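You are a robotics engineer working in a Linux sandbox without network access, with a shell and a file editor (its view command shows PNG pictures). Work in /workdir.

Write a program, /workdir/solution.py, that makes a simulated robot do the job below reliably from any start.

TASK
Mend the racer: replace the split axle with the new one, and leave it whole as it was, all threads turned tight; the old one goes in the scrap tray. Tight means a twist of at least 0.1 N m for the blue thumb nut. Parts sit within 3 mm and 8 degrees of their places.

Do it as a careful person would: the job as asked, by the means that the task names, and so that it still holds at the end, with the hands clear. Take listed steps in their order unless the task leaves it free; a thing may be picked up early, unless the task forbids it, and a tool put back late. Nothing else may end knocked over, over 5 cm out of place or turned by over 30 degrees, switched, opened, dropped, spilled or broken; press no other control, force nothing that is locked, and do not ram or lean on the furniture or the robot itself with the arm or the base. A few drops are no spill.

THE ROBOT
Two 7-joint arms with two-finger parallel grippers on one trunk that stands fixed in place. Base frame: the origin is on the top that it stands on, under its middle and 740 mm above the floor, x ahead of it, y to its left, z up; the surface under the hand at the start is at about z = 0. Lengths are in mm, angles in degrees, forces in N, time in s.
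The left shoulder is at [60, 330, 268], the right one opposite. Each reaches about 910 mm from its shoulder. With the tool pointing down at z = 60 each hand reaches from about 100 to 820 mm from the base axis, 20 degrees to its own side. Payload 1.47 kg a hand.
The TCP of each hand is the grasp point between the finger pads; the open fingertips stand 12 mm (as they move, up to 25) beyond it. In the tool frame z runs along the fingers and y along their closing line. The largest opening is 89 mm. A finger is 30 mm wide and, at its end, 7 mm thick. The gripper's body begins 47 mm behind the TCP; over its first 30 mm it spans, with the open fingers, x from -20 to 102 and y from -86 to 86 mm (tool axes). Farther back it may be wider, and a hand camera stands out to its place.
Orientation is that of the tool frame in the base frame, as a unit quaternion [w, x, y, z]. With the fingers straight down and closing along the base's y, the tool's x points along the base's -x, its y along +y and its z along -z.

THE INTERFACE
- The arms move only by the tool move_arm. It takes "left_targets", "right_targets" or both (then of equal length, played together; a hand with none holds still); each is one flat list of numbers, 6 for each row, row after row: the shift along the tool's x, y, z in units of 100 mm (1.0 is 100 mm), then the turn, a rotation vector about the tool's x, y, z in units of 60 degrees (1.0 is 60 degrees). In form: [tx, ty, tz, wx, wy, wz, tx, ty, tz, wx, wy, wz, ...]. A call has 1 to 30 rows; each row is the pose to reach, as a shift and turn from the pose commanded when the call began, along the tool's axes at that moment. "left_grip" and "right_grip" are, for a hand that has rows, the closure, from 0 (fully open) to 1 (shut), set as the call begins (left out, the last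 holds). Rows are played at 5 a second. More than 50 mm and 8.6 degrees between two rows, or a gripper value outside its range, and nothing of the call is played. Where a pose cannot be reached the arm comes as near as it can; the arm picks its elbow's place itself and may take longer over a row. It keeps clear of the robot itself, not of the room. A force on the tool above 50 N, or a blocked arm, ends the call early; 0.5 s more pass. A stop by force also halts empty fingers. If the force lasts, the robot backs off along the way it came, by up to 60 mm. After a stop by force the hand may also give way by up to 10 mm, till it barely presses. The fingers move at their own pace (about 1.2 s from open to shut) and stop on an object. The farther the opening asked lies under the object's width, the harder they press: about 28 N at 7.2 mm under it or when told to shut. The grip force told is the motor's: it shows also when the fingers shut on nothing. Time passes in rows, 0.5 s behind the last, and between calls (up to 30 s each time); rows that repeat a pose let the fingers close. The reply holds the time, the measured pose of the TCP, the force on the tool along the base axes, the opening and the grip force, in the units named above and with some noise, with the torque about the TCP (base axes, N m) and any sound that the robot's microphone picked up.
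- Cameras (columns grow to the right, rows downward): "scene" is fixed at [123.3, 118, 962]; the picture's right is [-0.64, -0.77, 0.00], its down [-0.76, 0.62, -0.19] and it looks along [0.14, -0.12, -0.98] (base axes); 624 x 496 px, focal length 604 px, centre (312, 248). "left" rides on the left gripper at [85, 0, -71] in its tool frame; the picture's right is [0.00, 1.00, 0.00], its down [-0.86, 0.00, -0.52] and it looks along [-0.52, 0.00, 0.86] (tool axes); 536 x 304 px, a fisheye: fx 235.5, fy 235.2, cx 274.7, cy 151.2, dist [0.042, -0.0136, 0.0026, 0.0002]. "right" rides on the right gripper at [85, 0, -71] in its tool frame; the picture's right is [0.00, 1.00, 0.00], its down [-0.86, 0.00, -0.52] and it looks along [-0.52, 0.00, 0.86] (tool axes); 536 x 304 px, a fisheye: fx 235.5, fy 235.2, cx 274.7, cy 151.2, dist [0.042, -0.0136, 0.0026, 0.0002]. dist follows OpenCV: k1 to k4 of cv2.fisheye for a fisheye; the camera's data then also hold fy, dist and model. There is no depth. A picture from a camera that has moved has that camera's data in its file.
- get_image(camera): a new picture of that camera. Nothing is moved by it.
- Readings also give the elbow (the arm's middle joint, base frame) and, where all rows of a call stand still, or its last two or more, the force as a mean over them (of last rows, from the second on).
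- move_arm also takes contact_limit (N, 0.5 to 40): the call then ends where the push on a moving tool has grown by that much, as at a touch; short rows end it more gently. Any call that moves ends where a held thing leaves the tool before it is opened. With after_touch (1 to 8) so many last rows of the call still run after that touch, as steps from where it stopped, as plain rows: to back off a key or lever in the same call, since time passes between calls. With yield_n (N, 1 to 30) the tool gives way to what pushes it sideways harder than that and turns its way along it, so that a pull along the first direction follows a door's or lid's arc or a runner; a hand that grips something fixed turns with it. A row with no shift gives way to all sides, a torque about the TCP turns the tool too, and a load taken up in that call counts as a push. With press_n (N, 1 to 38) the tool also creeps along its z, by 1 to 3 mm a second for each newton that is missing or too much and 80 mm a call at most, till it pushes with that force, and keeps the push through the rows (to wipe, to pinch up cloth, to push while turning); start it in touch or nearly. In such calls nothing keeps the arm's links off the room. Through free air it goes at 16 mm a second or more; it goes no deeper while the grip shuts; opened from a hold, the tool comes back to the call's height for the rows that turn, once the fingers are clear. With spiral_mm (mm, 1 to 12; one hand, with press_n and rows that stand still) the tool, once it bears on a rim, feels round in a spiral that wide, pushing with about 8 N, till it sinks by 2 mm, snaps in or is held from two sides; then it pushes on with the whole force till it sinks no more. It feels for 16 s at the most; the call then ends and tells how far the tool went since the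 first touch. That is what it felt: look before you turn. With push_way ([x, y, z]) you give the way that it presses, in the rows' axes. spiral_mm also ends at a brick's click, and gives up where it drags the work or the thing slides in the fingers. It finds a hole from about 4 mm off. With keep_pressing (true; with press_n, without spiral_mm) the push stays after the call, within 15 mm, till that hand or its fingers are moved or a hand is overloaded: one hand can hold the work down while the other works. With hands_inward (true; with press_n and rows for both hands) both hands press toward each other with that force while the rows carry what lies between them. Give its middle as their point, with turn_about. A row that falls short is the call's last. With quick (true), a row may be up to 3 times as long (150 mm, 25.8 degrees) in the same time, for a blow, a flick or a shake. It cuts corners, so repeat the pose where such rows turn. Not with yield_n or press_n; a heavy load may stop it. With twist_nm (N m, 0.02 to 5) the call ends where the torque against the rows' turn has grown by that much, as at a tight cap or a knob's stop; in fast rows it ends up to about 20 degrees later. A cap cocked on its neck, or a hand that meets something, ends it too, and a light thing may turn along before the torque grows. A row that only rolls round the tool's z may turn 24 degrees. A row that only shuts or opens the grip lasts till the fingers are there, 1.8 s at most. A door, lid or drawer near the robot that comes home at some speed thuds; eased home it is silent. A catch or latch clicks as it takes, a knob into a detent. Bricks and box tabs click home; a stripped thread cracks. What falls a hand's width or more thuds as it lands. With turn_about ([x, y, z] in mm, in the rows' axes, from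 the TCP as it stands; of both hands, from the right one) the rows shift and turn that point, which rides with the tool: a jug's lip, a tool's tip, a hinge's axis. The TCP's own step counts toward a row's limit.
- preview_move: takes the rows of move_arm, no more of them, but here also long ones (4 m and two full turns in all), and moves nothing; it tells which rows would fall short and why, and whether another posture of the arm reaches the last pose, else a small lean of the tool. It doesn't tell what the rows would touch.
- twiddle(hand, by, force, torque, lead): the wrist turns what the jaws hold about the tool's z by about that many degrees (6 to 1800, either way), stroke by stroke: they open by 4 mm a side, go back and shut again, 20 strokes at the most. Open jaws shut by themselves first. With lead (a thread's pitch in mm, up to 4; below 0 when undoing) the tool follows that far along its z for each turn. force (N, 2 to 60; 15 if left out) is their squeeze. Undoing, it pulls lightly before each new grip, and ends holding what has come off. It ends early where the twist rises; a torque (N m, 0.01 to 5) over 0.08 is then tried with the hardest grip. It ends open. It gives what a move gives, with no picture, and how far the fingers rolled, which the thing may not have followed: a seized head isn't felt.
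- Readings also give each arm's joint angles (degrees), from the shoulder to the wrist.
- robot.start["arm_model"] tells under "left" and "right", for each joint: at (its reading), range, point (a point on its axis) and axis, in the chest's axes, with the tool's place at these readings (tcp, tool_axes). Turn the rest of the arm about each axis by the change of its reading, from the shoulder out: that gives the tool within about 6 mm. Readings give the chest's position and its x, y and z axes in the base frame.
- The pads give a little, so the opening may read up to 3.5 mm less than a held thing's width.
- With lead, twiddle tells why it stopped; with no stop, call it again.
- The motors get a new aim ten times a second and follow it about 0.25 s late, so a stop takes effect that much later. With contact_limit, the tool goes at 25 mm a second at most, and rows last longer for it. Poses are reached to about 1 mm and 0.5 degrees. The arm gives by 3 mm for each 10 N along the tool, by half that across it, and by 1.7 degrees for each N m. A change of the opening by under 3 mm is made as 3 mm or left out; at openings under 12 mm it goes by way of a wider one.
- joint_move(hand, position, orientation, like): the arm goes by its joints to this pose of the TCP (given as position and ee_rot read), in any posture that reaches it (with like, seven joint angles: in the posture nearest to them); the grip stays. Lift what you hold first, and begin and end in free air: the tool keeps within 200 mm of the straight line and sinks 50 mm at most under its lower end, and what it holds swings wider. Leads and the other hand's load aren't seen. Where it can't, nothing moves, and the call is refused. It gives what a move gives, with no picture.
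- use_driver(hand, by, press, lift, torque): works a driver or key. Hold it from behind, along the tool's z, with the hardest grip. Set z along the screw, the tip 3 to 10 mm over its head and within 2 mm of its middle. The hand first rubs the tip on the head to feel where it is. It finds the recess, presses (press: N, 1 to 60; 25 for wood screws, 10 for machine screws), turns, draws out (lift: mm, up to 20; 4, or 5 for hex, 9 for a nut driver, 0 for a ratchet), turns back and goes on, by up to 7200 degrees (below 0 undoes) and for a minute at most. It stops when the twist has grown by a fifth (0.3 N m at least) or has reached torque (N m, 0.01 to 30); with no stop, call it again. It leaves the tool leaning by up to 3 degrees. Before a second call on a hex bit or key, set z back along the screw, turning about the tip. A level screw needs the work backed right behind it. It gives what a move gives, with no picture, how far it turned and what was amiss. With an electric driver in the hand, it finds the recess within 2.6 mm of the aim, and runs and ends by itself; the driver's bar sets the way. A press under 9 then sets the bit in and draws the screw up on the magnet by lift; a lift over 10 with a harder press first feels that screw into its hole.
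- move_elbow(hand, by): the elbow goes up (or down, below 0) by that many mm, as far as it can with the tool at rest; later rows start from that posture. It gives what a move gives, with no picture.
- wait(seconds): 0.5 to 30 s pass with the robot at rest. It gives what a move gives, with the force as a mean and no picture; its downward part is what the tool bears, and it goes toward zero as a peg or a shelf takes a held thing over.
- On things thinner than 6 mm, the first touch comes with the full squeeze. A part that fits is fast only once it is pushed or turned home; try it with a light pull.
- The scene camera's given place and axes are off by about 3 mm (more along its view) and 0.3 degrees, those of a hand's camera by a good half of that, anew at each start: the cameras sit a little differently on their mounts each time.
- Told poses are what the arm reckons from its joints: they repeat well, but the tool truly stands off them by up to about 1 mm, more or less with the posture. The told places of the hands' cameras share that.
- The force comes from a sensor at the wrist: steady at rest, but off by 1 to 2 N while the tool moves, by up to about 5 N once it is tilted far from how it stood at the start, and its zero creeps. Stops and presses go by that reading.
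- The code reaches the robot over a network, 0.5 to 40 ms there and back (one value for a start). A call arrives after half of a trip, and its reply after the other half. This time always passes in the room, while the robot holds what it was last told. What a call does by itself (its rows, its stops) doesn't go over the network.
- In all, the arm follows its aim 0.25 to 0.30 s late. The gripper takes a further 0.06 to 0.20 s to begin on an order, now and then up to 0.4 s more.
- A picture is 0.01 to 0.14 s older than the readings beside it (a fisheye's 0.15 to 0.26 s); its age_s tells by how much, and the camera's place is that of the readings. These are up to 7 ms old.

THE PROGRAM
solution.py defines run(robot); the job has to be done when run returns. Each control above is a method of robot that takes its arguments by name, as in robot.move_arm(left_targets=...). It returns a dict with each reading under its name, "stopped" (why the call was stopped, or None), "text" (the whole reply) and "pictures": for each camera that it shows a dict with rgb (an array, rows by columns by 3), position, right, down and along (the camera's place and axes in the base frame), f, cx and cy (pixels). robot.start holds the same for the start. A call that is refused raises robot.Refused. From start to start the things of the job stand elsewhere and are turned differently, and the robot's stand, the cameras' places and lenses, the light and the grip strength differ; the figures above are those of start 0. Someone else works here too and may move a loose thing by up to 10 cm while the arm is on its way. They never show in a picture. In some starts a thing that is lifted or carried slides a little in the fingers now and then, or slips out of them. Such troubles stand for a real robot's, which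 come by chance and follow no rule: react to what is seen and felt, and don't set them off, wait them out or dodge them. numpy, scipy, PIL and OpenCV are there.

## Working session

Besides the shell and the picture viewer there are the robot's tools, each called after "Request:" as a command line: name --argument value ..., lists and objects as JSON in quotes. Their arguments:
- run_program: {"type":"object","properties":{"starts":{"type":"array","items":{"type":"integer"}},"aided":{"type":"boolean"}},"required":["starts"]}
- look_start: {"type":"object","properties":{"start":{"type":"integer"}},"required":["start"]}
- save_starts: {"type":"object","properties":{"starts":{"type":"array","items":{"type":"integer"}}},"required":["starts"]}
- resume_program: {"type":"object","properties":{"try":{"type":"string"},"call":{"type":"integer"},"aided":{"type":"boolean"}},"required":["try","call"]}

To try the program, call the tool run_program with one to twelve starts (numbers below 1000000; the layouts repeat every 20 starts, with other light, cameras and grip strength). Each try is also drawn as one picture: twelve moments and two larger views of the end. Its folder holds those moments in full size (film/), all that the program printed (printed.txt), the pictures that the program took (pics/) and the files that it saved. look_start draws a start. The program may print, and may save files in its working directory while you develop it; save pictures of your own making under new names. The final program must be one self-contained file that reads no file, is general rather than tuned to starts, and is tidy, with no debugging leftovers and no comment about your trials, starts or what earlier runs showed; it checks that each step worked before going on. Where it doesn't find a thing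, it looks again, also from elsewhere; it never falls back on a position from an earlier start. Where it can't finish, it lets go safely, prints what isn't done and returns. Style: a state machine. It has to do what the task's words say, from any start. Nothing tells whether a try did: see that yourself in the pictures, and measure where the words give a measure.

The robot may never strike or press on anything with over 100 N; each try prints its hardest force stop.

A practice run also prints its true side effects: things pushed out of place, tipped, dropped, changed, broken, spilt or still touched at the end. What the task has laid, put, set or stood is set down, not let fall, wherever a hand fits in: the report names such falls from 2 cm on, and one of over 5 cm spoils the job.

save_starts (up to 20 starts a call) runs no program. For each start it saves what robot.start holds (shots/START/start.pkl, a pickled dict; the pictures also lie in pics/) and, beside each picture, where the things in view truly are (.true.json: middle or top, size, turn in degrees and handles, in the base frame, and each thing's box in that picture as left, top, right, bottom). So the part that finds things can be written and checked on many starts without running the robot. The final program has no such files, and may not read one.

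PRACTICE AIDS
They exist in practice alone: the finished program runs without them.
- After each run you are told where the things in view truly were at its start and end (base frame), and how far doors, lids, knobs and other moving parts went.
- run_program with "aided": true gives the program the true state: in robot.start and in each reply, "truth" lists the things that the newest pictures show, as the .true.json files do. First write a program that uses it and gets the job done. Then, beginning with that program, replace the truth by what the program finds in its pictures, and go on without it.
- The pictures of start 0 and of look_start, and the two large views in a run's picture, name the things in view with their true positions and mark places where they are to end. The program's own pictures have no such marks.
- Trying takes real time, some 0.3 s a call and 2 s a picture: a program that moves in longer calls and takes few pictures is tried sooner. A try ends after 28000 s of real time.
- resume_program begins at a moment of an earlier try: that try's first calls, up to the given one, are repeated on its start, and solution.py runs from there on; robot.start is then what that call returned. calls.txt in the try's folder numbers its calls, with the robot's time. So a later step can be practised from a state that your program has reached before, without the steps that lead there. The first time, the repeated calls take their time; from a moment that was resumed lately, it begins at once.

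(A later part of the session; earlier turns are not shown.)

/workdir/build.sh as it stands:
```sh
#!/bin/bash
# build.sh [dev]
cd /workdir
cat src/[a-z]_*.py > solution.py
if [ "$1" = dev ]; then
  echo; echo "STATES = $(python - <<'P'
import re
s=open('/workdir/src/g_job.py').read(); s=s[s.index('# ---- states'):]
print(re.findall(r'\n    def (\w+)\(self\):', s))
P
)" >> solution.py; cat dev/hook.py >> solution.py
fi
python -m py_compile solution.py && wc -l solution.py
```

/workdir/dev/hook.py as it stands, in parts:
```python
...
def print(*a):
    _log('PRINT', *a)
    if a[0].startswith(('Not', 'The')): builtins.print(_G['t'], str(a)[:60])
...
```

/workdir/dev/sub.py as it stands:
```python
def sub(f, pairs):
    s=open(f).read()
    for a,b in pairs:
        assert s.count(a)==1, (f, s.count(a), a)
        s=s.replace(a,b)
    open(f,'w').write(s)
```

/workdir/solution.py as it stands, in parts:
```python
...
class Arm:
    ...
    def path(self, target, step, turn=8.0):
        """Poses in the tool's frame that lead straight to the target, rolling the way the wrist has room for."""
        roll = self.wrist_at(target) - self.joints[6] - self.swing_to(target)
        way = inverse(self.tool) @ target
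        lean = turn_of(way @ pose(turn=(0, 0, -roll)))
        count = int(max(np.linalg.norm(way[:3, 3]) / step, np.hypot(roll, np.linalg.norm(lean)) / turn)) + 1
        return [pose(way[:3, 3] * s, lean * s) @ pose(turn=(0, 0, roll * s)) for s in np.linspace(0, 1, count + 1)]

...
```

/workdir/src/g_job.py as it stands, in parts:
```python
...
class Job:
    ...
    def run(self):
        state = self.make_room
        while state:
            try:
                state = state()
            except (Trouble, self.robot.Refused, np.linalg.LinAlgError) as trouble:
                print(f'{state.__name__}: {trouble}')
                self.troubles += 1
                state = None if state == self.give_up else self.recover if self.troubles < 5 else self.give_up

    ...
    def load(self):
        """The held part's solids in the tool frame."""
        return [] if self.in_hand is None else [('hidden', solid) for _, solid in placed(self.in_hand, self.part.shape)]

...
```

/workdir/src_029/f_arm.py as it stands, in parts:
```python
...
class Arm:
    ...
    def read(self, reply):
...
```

```bash
cd /workdir && python - <<'P'
import json,glob
for i in range(20):
    for f in sorted(glob.glob(f'shots/{i}/pics/*scene*.true.json')+glob.glob(f'shots/{i}/*scene*.true.json'))[:1]:
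        T=json.load(open(f)); T=T if isinstance(T,list) else T.get('things',T)
        print(i,[(t['name'][:9],[int(v) for v in t['centre'][:2]]) for t in T if 'chassis' in t['name'] or 'new' in t['name']])
P
sed -i 's/^DROP = .*/DROP = 0.15; SEED = 2; FLIP = 0.5/' dev/hook.py && ./build.sh dev
```

```text
0 [('new axle', [324, -290]), ('racer cha', [280, -30])]
1 [('new axle', [243, -323]), ('racer cha', [230, -80])]
2 [('new axle', [299, -420]), ('racer cha', [230, -180])]
3 [('new axle', [362, -384]), ('racer cha', [280, -130])]
4 [('new axle', [267, -354]), ('racer cha', [230, -80])]
5 [('new axle', [311, -392]), ('racer cha', [280, -130])]
6 [('new axle', [315, -322]), ('racer cha', [230, -80])]
7 [('new axle', [228, -359]), ('racer cha', [230, -80])]
8 [('new axle', [290, -215]), ('racer cha', [280, -30])]
9 [('new axle', [275, -413])]
10 [('new axle', [283, -352]), ('racer cha', [230, -80])]
11 [('new axle', [220, -295]), ('racer cha', [230, -80])]
12 [('new axle', [240, -265]), ('racer cha', [230, -80])]
13 [('new axle', [242, -323]), ('racer cha', [230, -80])]
14 [('new axle', [240, -265]), ('racer cha', [230, -80])]
15 [('new axle', [316, -292]), ('racer cha', [280, -30])]
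16 [('new axle', [236, -411]), ('racer cha', [230, -130])]
17 [('new axle', [268, -361]), ('racer cha', [230, -80])]
18 [('new axle', [301, -341]), ('racer cha', [230, -80])]
19 [('new axle', [240, -265]), ('racer cha', [230, -80])]

1640 solution.py
```

Request:
run_program --starts '[102,22,82,36,51,59]' --aided true

```text
start 102: the program ran to its end; ended at 1378 s after 802 calls; force stops 0; side effects: none; picture: runs/032_start102/film.png
truly, at the start (base frame, mm): narrow axle middle [230.0, -122.0, 29.0], turned -90.0 degrees; new axle middle [299.0, -420.0, 26.0], turned 49.0 degrees; green racer body middle [230.0, -166.0, 54.0], turned -90.0 degrees; white racer wing middle [230.0, -246.0, 62.0], turned -90.0 degrees; blue thumb nut middle [230.0, -146.0, 63.0], turned -90.0 degrees; blue thumb nut middle [230.0, -224.0, 68.0], turned -90.0 degrees; split axle middle [230.0, -242.0, 29.0], turned -90.0 degrees; scrap tray top [295.0, 55.0, 12.0], turned -90.0 degrees; racer leaflet middle [555.0, -197.0, 133.0], turned -87.0 degrees; scrap tray middle [295.0, 55.0, 23.0], turned -90.0 degrees; racer repair kit board middle [275.0, -180.0, 14.0], turned -90.0 degrees; racer chassis middle [230.0, -180.0, 44.0], turned -90.0 degrees; red t-shirt middle [383.0, 301.0, 32.0], its own corners (two of the hem, then the upper outer ends) [[304.0, 297.0, 1.0], [376.0, 306.0, 1.0], [432.0, 203.0, 1.0], [328.0, 378.0, 1.0]], the middle of its top edge [466.0, 280.0, 5.0], 20% lying open
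truly, at the end (base frame, mm): narrow axle middle [230.0, -122.0, 29.0], turned -90.0 degrees; new axle middle [230.0, -242.0, 29.0], turned 90.0 degrees; green racer body middle [230.0, -167.0, 54.0], turned -89.0 degrees; white racer wing middle [231.0, -246.0, 62.0], turned -89.0 degrees; blue thumb nut middle [230.0, -146.0, 63.0], turned -77.0 degrees; blue thumb nut middle [230.0, -224.0, 68.0], turned -164.0 degrees; split axle middle [297.0, 56.0, 30.0], turned -90.0 degrees; scrap tray top [295.0, 55.0, 12.0], turned -90.0 degrees; racer chassis middle [230.0, -180.0, 44.0], turned -90.0 degrees; racer repair kit board middle [275.0, -180.0, 14.0], turned -90.0 degrees; racer leaflet middle [555.0, -197.0, 133.0], turned -87.0 degrees; scrap tray middle [295.0, 55.0, 23.0], turned -90.0 degrees; red t-shirt middle [383.0, 301.0, 32.0], its own corners (two of the hem, then the upper outer ends) [[304.0, 297.0, 1.0], [376.0, 306.0, 1.0], [432.0, 203.0, 1.0], [328.0, 378.0, 1.0]], the middle of its top edge [466.0, 280.0, 5.0], 20% lying open
1378.0 ('The racer is whole again with its new axle and tight nuts;

start 22: the program ran to its end; ended at 1423 s after 871 calls; force stops 0; side effects: none; picture: runs/032_start22/film.png
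truly, at the start (base frame, mm): narrow axle middle [230.0, -122.0, 29.0], turned -90.0 degrees; new axle middle [299.0, -420.0, 26.0], turned 49.0 degrees; green racer body middle [230.0, -166.0, 54.0], turned -90.0 degrees; white racer wing middle [230.0, -246.0, 62.0], turned -90.0 degrees; blue thumb nut middle [230.0, -146.0, 63.0], turned -90.0 degrees; blue thumb nut middle [230.0, -224.0, 68.0], turned -90.0 degrees; split axle middle [230.0, -242.0, 29.0], turned -90.0 degrees; scrap tray top [295.0, 55.0, 12.0], turned -90.0 degrees; scrap tray middle [295.0, 55.0, 23.0], turned -90.0 degrees; racer leaflet middle [555.0, -197.0, 133.0], turned -87.0 degrees; racer chassis middle [230.0, -180.0, 44.0], turned -90.0 degrees; racer repair kit board middle [275.0, -180.0, 14.0], turned -90.0 degrees
truly, at the end (base frame, mm): narrow axle middle [230.0, -121.0, 29.0], turned -91.0 degrees; new axle middle [230.0, -241.0, 29.0], turned 89.0 degrees; green racer body middle [230.0, -166.0, 54.0], turned -90.0 degrees; white racer wing middle [231.0, -247.0, 62.0], turned -89.0 degrees; blue thumb nut middle [231.0, -146.0, 63.0], turned 56.0 degrees; blue thumb nut middle [230.0, -224.0, 68.0], turned 152.0 degrees; split axle middle [297.0, 53.0, 30.0], turned -90.0 degrees; scrap tray top [295.0, 55.0, 12.0], turned -90.0 degrees; racer chassis middle [230.0, -180.0, 44.0], turned -91.0 degrees; racer repair kit board middle [275.0, -180.0, 14.0], turned -90.0 degrees; racer leaflet middle [555.0, -197.0, 133.0], turned -87.0 degrees; scrap tray middle [295.0, 55.0, 23.0], turned -90.0 degrees; red t-shirt middle [383.0, 301.0, 32.0], its own corners (two of the hem, then the upper outer ends) [[304.0, 297.0, 1.0], [376.0, 306.0, 1.0], [432.0, 203.0,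 1.0], [328.0, 378.0, 1.0]], the middle of its top edge [466.0, 280.0, 5.0], 20% lying open; blue plug middle [137.0, 512.0, 6.0], turned -90.0 degrees; blue plug middle [137.0, 558.0, 6.0], turned -90.0 degrees; green plug middle [140.0, 622.0, 6.0], turned -90.0 degrees
1422.6 ('The racer is whole again with its new axle and tight nuts;

start 82: the program ran to its end; ended at 1122 s after 643 calls; force stops 0; side effects: none; picture: runs/032_start82/film.png
truly, at the start (base frame, mm): narrow axle middle [230.0, -122.0, 29.0], turned -90.0 degrees; new axle middle [299.0, -420.0, 26.0], turned 49.0 degrees; green racer body middle [230.0, -166.0, 54.0], turned -90.0 degrees; white racer wing middle [230.0, -246.0, 62.0], turned -90.0 degrees; blue thumb nut middle [230.0, -146.0, 63.0], turned -90.0 degrees; blue thumb nut middle [230.0, -224.0, 68.0], turned -90.0 degrees; split axle middle [230.0, -242.0, 29.0], turned -90.0 degrees; scrap tray top [295.0, 55.0, 12.0], turned -90.0 degrees; scrap tray middle [295.0, 55.0, 23.0], turned -90.0 degrees; racer chassis middle [230.0, -180.0, 44.0], turned -90.0 degrees; racer leaflet middle [555.0, -197.0, 133.0], turned -87.0 degrees; racer repair kit board middle [275.0, -180.0, 14.0], turned -90.0 degrees
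truly, at the end (base frame, mm): narrow axle middle [230.0, -122.0, 29.0], turned -90.0 degrees; new axle middle [230.0, -243.0, 29.0], turned 89.0 degrees; green racer body middle [230.0, -167.0, 54.0], turned -90.0 degrees; white racer wing middle [231.0, -246.0, 62.0], turned -89.0 degrees; blue thumb nut middle [231.0, -146.0, 63.0], turned -63.0 degrees; blue thumb nut middle [230.0, -224.0, 68.0], turned 116.0 degrees; split axle middle [297.0, 55.0, 30.0], turned -90.0 degrees; scrap tray top [295.0, 55.0, 12.0], turned -90.0 degrees; racer chassis middle [230.0, -180.0, 44.0], turned -91.0 degrees; racer repair kit board middle [275.0, -180.0, 14.0], turned -90.0 degrees; racer leaflet middle [555.0, -197.0, 133.0], turned -87.0 degrees; scrap tray middle [295.0, 55.0, 23.0], turned -90.0 degrees; red t-shirt middle [383.0, 301.0, 32.0], its own corners (two of the hem, then the upper outer ends) [[304.0, 297.0, 1.0], [376.0, 306.0, 1.0], [432.0, 203.0, 1.0], [328.0, 378.0, 1.0]], the middle of its top edge [466.0, 280.0, 5.0], 20% lying open; blue plug middle [137.0, 512.0, 6.0], turned -90.0 degrees; blue plug middle [137.0, 558.0, 6.0], turned -90.0 degrees; green plug middle [140.0, 622.0, 6.0], turned -90.0 degrees
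1122.0 ('The racer is whole again with its new axle and tight nuts;

start 36: the program ran to its end; ended at 1424 s after 861 calls; force stops 0; side effects: none; picture: runs/032_start36/film.png
truly, at the start (base frame, mm): narrow axle middle [230.0, -72.0, 29.0], turned -90.0 degrees; new axle middle [236.0, -411.0, 26.0], turned -146.0 degrees; green racer body middle [230.0, -116.0, 54.0], turned -90.0 degrees; white racer wing middle [230.0, -196.0, 62.0], turned -90.0 degrees; blue thumb nut middle [230.0, -96.0, 63.0], turned -90.0 degrees; blue thumb nut middle [230.0, -174.0, 68.0], turned -90.0 degrees; split axle middle [230.0, -192.0, 29.0], turned -90.0 degrees; scrap tray top [295.0, 105.0, 12.0], turned -90.0 degrees; racer leaflet middle [545.0, -43.0, 133.0], turned -91.0 degrees; scrap tray middle [295.0, 105.0, 23.0], turned -90.0 degrees; racer repair kit board middle [275.0, -130.0, 14.0], turned -90.0 degrees; racer chassis middle [230.0, -130.0, 44.0], turned -90.0 degrees; red t-shirt middle [383.0, 351.0, 32.0], its own corners (two of the hem, then the upper outer ends) [[304.0, 347.0, 1.0], [376.0, 356.0, 1.0], [432.0, 253.0, 1.0], [328.0, 428.0, 1.0]], the middle of its top edge [466.0, 330.0, 5.0], 20% lying open
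truly, at the end (base frame, mm): narrow axle middle [230.0, -72.0, 29.0], turned -90.0 degrees; new axle middle [230.0, -192.0, 29.0], turned -90.0 degrees; green racer body middle [230.0, -116.0, 54.0], turned -90.0 degrees; white racer wing middle [230.0, -196.0, 62.0], turned -90.0 degrees; blue thumb nut middle [230.0, -96.0, 63.0], turned -17.0 degrees; blue thumb nut middle [230.0, -174.0, 68.0], turned 156.0 degrees; split axle middle [296.0, 104.0, 30.0], turned -90.0 degrees; scrap tray top [295.0, 106.0, 12.0], turned -90.0 degrees; racer chassis middle [230.0, -130.0, 44.0], turned -91.0 degrees; racer repair kit board middle [275.0, -130.0, 14.0], turned -90.0 degrees; red t-shirt middle [383.0, 351.0, 32.0], its own corners (two of the hem, then the upper outer ends) [[304.0, 347.0, 1.0], [376.0, 356.0, 1.0], [432.0, 253.0, 1.0], [328.0, 428.0, 1.0]], the middle of its top edge [466.0, 330.0, 5.0], 20% lying open; scrap tray middle [295.0, 106.0, 23.0], turned -90.0 degrees; racer leaflet middle [545.0, -43.0, 133.0], turned -91.0 degrees
1423.9 ('The racer is whole again with its new axle and tight nuts;

start 51: the program ran to its end; ended at 1238 s after 717 calls; force stops 0; side effects: none; picture: runs/032_start51/film.png
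truly, at the start (base frame, mm): narrow axle middle [230.0, -22.0, 29.0], turned -90.0 degrees; new axle middle [220.0, -295.0, 26.0], turned -4.0 degrees; green racer body middle [230.0, -66.0, 54.0], turned -90.0 degrees; white racer wing middle [230.0, -146.0, 62.0], turned -90.0 degrees; blue thumb nut middle [230.0, -46.0, 63.0], turned -90.0 degrees; blue thumb nut middle [230.0, -124.0, 68.0], turned -90.0 degrees; split axle middle [230.0, -142.0, 29.0], turned -90.0 degrees; scrap tray top [295.0, 155.0, 12.0], turned -90.0 degrees; scrap tray middle [295.0, 155.0, 23.0], turned -90.0 degrees; racer leaflet middle [552.0, -73.0, 133.0], turned -91.0 degrees; racer chassis middle [230.0, -80.0, 44.0], turned -90.0 degrees; racer repair kit board middle [275.0, -80.0, 14.0], turned -90.0 degrees; red t-shirt middle [383.0, 401.0, 32.0], its own corners (two of the hem, then the upper outer ends) [[304.0, 397.0, 1.0], [376.0, 406.0, 1.0], [432.0, 303.0, 1.0], [328.0, 478.0, 1.0]], the middle of its top edge [466.0, 380.0, 5.0], 20% lying open
truly, at the end (base frame, mm): narrow axle middle [231.0, -21.0, 29.0], turned -91.0 degrees; new axle middle [230.0, -141.0, 29.0], turned 89.0 degrees; green racer body middle [231.0, -65.0, 54.0], turned -91.0 degrees; white racer wing middle [229.0, -145.0, 62.0], turned -91.0 degrees; blue thumb nut middle [231.0, -46.0, 63.0], turned 5.0 degrees; blue thumb nut middle [230.0, -124.0, 68.0], turned 9.0 degrees; split axle middle [297.0, 155.0, 30.0], turned -90.0 degrees; scrap tray top [295.0, 155.0, 12.0], turned -90.0 degrees; racer chassis middle [230.0, -80.0, 44.0], turned -91.0 degrees; racer repair kit board middle [275.0, -80.0, 14.0], turned -90.0 degrees; red t-shirt middle [383.0, 401.0, 32.0], its own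 corners (two of the hem, then the upper outer ends) [[304.0, 397.0, 1.0], [376.0, 406.0, 1.0], [432.0, 303.0, 1.0], [328.0, 478.0, 1.0]], the middle of its top edge [466.0, 380.0, 5.0], 20% lying open; racer leaflet middle [552.0, -73.0, 133.0], turned -91.0 degrees; scrap tray middle [295.0, 155.0, 23.0], turned -90.0 degrees; blue plug middle [137.0, 612.0, 6.0], turned -90.0 degrees
1237.5 ('The racer is whole again with its new axle and tight nuts;

start 59: the program ran to its end; ended at 754 s after 469 calls; force stops 0; side effects: none; picture: runs/032_start59/film.png
truly, at the start (base frame, mm): narrow axle middle [230.0, -22.0, 29.0], turned -90.0 degrees; new axle middle [240.0, -265.0, 26.0], turned -90.0 degrees; green racer body middle [230.0, -66.0, 54.0], turned -90.0 degrees; white racer wing middle [230.0, -146.0, 62.0], turned -90.0 degrees; blue thumb nut middle [230.0, -46.0, 63.0], turned -90.0 degrees; blue thumb nut middle [230.0, -124.0, 68.0], turned -90.0 degrees; split axle middle [230.0, -142.0, 29.0], turned -90.0 degrees; scrap tray top [295.0, 155.0, 12.0], turned -90.0 degrees; racer leaflet middle [541.0, -149.0, 133.0], turned -84.0 degrees; racer chassis middle [230.0, -80.0, 44.0], turned -90.0 degrees; racer repair kit board middle [275.0, -80.0, 14.0], turned -90.0 degrees; scrap tray middle [295.0, 155.0, 23.0], turned -90.0 degrees
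truly, at the end (base frame, mm): narrow axle middle [230.0, -22.0, 29.0], turned -90.0 degrees; new axle middle [230.0, -142.0, 29.0], turned -90.0 degrees; green racer body middle [230.0, -67.0, 54.0], turned -90.0 degrees; white racer wing middle [230.0, -147.0, 62.0], turned -89.0 degrees; blue thumb nut middle [230.0, -46.0, 63.0], turned -48.0 degrees; blue thumb nut middle [230.0, -124.0, 68.0], turned -29.0 degrees; split axle middle [296.0, 153.0, 30.0], turned -89.0 degrees; scrap tray top [295.0, 155.0, 12.0], turned -90.0 degrees; racer chassis middle [230.0, -80.0, 44.0], turned -91.0 degrees; racer repair kit board middle [275.0, -80.0, 14.0], turned -90.0 degrees; red t-shirt middle [383.0, 401.0, 32.0], its own corners (two of the hem, then the upper outer ends) [[304.0, 397.0, 1.0], [376.0, 406.0, 1.0], [432.0, 303.0, 1.0], [328.0, 478.0, 1.0]], the middle of its top edge [466.0, 380.0, 5.0], 20% lying open; racer leaflet middle [541.0, -149.0, 133.0], turned -84.0 degrees; scrap tray middle [295.0, 155.0, 23.0], turned -90.0 degrees
754.1 ('The racer is whole again with its new axle and tight nuts;
```

```bash
cd /workdir; dev/sm.sh 032; cat > dev/tw.py <<'P'
import re,glob,sys
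for d in sorted(glob.glob(f'/workdir/runs/{sys.argv[1]}*')):
    L=open(d+'/log.txt').read().split('\n'); st='';out=[];seq=[];n=0
    for l in L:
        if l.startswith('STATE'):
            if st.startswith('screw_down'): out.append(f"{st.split()[1]} strokes {n} last {seq[-6:]} -> {l.split()[1]}")
            st=' '.join(l.split()[1:3]); seq=[]; n=0
        m=re.match(r'  #(\d+) ([\d.]+) move_ (\d+) (\[.*?\]) (.*?)-> (\[.*?\]) F(\[.*?\]) Mz (\S+)',l)
        if m and st.startswith('screw_down'):
            row=eval(m[4])
            if row[5]==4: seq.append(float(m[8]))
            if 'twist_nm' in m[5]: n+=1
    print(d.split('/')[-1], ' | '.join(out))
P
python dev/tw.py 032; python dev/tw.py 029
```

```text
== 032_start102
 339 lay_aside: the arm was stopped on its way
 358   hunt body true [330, -159, 24] t0 a0.91 
 635 DROP FLIP rear nut
 686   hunt rear nut true [302, -310, 20] t90 a1.00 
 745 DROP rear nut racer [62, -151, 143]
 765   hunt rear nut true [303, -315, 15] t180 a0.97 
 981   hunt rear nut true [353, -163, 21] t90 a0.99 
 1038   hunt rear nut true [354, -167, 15] t0 a0.97 
== 032_start22
 298 DROP wing board [-1, -89, 105]
 318   hunt wing true [265, -334, 16] t180 a0.89 BAD err 2 t9
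 382   hunt wing true [265, -334, 16] t180 a0.91 BAD err 3 t8
 485   hunt wing true [346, -325, 16] t0 a0.96 
 999 DROP FLIP front nut
 1055   hunt front nut true [183, 24, 20] t90 a0.98 
 1215   hunt front nut true [353, -115, 20] t90 a1.00 
== 032_start36
 305 DROP wing board [78, -151, 103]
 326   hunt wing true [321, -270, 16] t0 a0.90 
 468 DROP body board [98, -3, 94]
 489   hunt body true [328, -114, 24] t0 a0.92 
 900 DROP FLIP front nut
 952   hunt front nut true [182, 75, 21] t90 a1.00 
 994 lay_aside: the arm fell short
 1016   hunt front nut true [191, 24, 15] t180 a0.95 
 1173   hunt front nut true [356, -137, 21] t90 a0.98 
 1233   hunt front nut true [354, -136, 15] t0 a0.99 
== 032_start51
 149 DROP front nut board [-30, 164, 105]
 171   hunt front nut true [194, 95, 15] t0 a0.97 
 357 DROP rear nut board [1, -44, 108]
 377   hunt rear nut true [224, -106, 67] t19 a1.00 
 484 DROP wing board [68, -142, 103]
 505   hunt wing true [310, -206, 16] t0 a0.94 
 979   hunt front nut true [186, 134, 15] t0 a0.97 
 1014 DROP front nut racer [-45, 213, 106]
 1034   hunt front nut true [187, 132, 15] t0 a0.91 
== 032_start59
== 032_start82
 147 DROP front nut board [-6, 64, 106]
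 167   hunt front nut true [219, -84, 52] t17 a1.00 
 550 DROP body racer [99, -2, 330]
 569   hunt body true [306, -171, 43] t11 a0.89 
 910 DROP front nut racer [-40, 207, 81]
 930   hunt front nut true [192, 26, 15] t0 a0.88 
032_start102 rear strokes 10 last [0.08, 0.13, 0.16, 0.17] -> inspect | front strokes 9 last [0.07, 0.04, 0.11, 0.03, 0.15, 0.22] -> inspect
032_start22 rear strokes 9 last [0.07, 0.07, 0.13, 0.15, 0.23] -> inspect | front strokes 9 last [0.02, 0.06, 0.08, 0.12, 0.17, 0.19] -> inspect
032_start36 rear strokes 9 last [0.1, 0.12, 0.07, 0.09, 0.15, 0.19] -> inspect | front strokes 9 last [0.04, 0.08, 0.07, 0.1, 0.16, 0.16] -> inspect
032_start51 rear strokes 9 last [0.08, 0.11, 0.12, 0.13, 0.2, 0.22] -> inspect | front strokes 9 last [0.01, 0.03, 0.07, 0.13, 0.15, 0.16] -> inspect
032_start59 rear strokes 9 last [0.05, 0.08, 0.1, 0.14, 0.16, 0.21] -> inspect | front strokes 9 last [0.04, 0.07, 0.08, 0.18, 0.17] -> inspect
032_start82 rear strokes 10 last [0.15, 0.24] -> inspect | front strokes 9 last [0.11, 0.14, 0.2, 0.25] -> inspect
029_start40 rear strokes 9 last [0.07, 0.05, 0.02, 0.09, 0.15, 0.15] -> inspect | front strokes 8 last [0.01, 0.07, 0.14, 0.14, 0.15, 0.21] -> inspect
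029_start43 rear strokes 9 last [0.08, 0.11, 0.02, 0.05, 0.16, 0.18] -> inspect | front strokes 9 last [0.08, 0.13, 0.08, 0.07, 0.15, 0.2] -> inspect
029_start48 rear strokes 9 last [0.07, 0.07, 0.15, 0.16] -> inspect | front strokes 8 last [0.06, 0.11, 0.14, 0.22] -> inspect
029_start50 rear strokes 10 last [0.13, 0.18, 0.2] -> inspect | front strokes 9 last [0.13, 0.17, 0.18] -> inspect
029_start55 rear strokes 9 last [0.09, 0.14, 0.2, 0.21] -> inspect | front strokes 8 last [0.09, 0.1, 0.16, 0.19] -> inspect
029_start58 rear strokes 10 last [0.1, 0.09, 0.1, 0.17, 0.2] -> inspect | front strokes 9 last [0.12, 0.15, 0.26] -> inspect
029_start74 rear strokes 9 last [0.04, 0.08, 0.09, 0.11, 0.18, 0.19] -> inspect | front strokes 9 last [0.08, 0.12, 0.17, 0.21] -> inspect
```

```bash
cd /workdir; python dev/lg.py 032_start36 975 1000 nut j | cut -c1-230 | grep -v "^preview\|^fit" | tail -14
```

```text
EASY [178,15,35] lean 60 z[0.75,0.43,-0.5] w25.3 room 8.7 wrist 40
#601 981.4 4 [-13.8,-0.1,-45.2,0,0,0]  -> [186.5,78.7,94.2] F[0.3,0.2,0.2] Mz 0 o25 J[51,15,19,121,3,60,24]
#602 984.1 10 [-47.9,39.1,15.9,-5.9,76.6,14.6]  -> [178.6,15.9,92.2] F[-0.1,-0.7,0.8] Mz 0.05 o25 J[54,-6,42,162,-100,50,156]
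#603 985.2 3 [-28.4,0,15.4,-0.1,0,0.1]  -> [177.6,15.9,59.8] F[-0.1,-0.9,0.8] Mz 0.08 o25 J[54,6,42,161,-106,58,162]
#604 986.8 5 [-15.5,0.5,8.9,-0.1,-0.1,0] {c4} -> [177.7,15.2,42.3] F[-0.2,-0.8,0.7] Mz 0.07 o25 J[54,12,41,160,-108,63,165]
#605 989.6 20 [-16.6,-0.2,9.9,-0.1,0,0.2] {c3} -> [177.8,15.6,33.6] F[-0.2,-0.7,1.2] Mz 0.07 o25 J[58,14,38,159,-109,65,166] ["stopped in row 11 : touch
#606 990.5 1 [0,0,0,0,0,0] {g0.59} -> [177.8,15.6,33.5] F[-0.08,-0.82,1] Mz 0.1 o35.8 J[58,14,38,159,-109,65,166]
#607 993.9 7 [0,0,-90.1,0,0,0]  -> [120.1,-17.5,72.2] F[-0.2,-0.7,1] Mz 0.05 o35.8 J[16,78,86,168,-121,131,146] ["right hand out of reach,approached as far as the arm can: row 7 (row 7: the arm would meet the robot's body; short b
PRINT lay_aside: the arm fell short
STATE recover front nut racer 993.9 # 607
#608 995.4 wait 0  {'seconds': 1} -> [120.3,-17.5,72.1] F[-0.15,-0.8,0.98] Mz 0.04 o35.8 J[16,78,86,168,-121,131,146]
#609 996.5 1 [0,0,0,0,0,0] {g0.37} -> [120.3,-17.5,72.1] F[-0.15,-0.79,0.95] Mz 0.05 o56 J[16,78,86,168,-121,131,146]
#610 997.2 2 [0,0,-30,0,0,0]  -> [120.3,-17.5,72.1] F[-0.2,-0.6,0.9] Mz 0.02 o56 J[16,78,86,168,-121,131,146] ["right hand out of reach,approached as far as the arm can: row 1 (row 1: the arm would meet the robot's body; short by 
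#611 998 2 [34.7,0.1,-20,0,0,0]  -> [120.4,-17.4,74.4] F[-0.1,-0.6,1] Mz 0.05 o56 J[16,78,87,168,-121,131,145] ["right hand out of reach,approached as far as the arm can: row 1 (row 1: the arm would meet the robot's body; short by
```

```bash
cd /workdir && python - <<'P'
import sys; sys.path.insert(0,'dev')
from sub import sub
sub('src/g_job.py', [("except (Trouble, self.robot.Refused, np.linalg.LinAlgError) as trouble:", "except (Trouble, self.robot.Refused, ValueError, RuntimeError) as trouble:")])
P
./build.sh; awk 'length>120' solution.py; python - <<'P'
import ast, re, numpy as np
from scipy.spatial import QhullError
print(issubclass(np.linalg.LinAlgError, ValueError), issubclass(QhullError, RuntimeError))
s=open('/workdir/solution.py').read(); t=ast.parse(s)
names=set()
for n in ast.walk(t):
    if isinstance(n,(ast.FunctionDef,ast.ClassDef)): names.add(n.name)
    if isinstance(n,ast.Assign):
        for x in n.targets:
            for y in ast.walk(x):
                if isinstance(y,ast.Name): names.add(y.id)
                if isinstance(y,ast.Attribute): names.add(y.attr)
    if isinstance(n,(ast.Import,ast.ImportFrom)): names|={a.asname or a.name for a in n.names}
print('used once:',[n for n in names if len(re.findall(r'\b'+n+r'\b',s))<2])
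P
grep -n -i "start \|trial\|run [0-9]\|debug\|truth\|earlier" solution.py; sed -n '/^HOVER/,/^ODDMENTS/p' solution.py; cp solution.py solution_033.py; cp -r src src_033
```

```text
1541 solution.py
True True
used once: []
HOVER = 115.0       # TCP height for a close look
ALOFT = 210.0       # for a look round a place
LOOKOUT = 300.0     # for a wide look
WRIST = 135.0       # a stroke turns the last joint between minus and plus this
STROKES = 18        # about twice as many as a nut needs
THREAD = 7.0        # how far above its home a nut leaves the thread
TIGHT = 0.15        # N m, well over the twist asked for
OUTREACH = 430.0    # how far ahead the hand may go to look before it knows where the kit stands
ATTEMPTS = 14       # at each move of a part
LOOKOUTS = ((-200, 180), (-400, 90), (0, 180), (-200, 0), (200, 180))   # y and heading of the wide looks
IN_HAND = (1, 0.3, 3, 0.3, 4, 0.3)      # spreads of a held part's slide; the pads leave it three ways to go
ON_RACER = (2, 2, 4, 2, 2, 2)           # spreads of a part about its home
ODDMENTS = [('hidden', box((-1000, 1000), (-1000, 1000), (0, 36)))]     # what may lie about unseen
```

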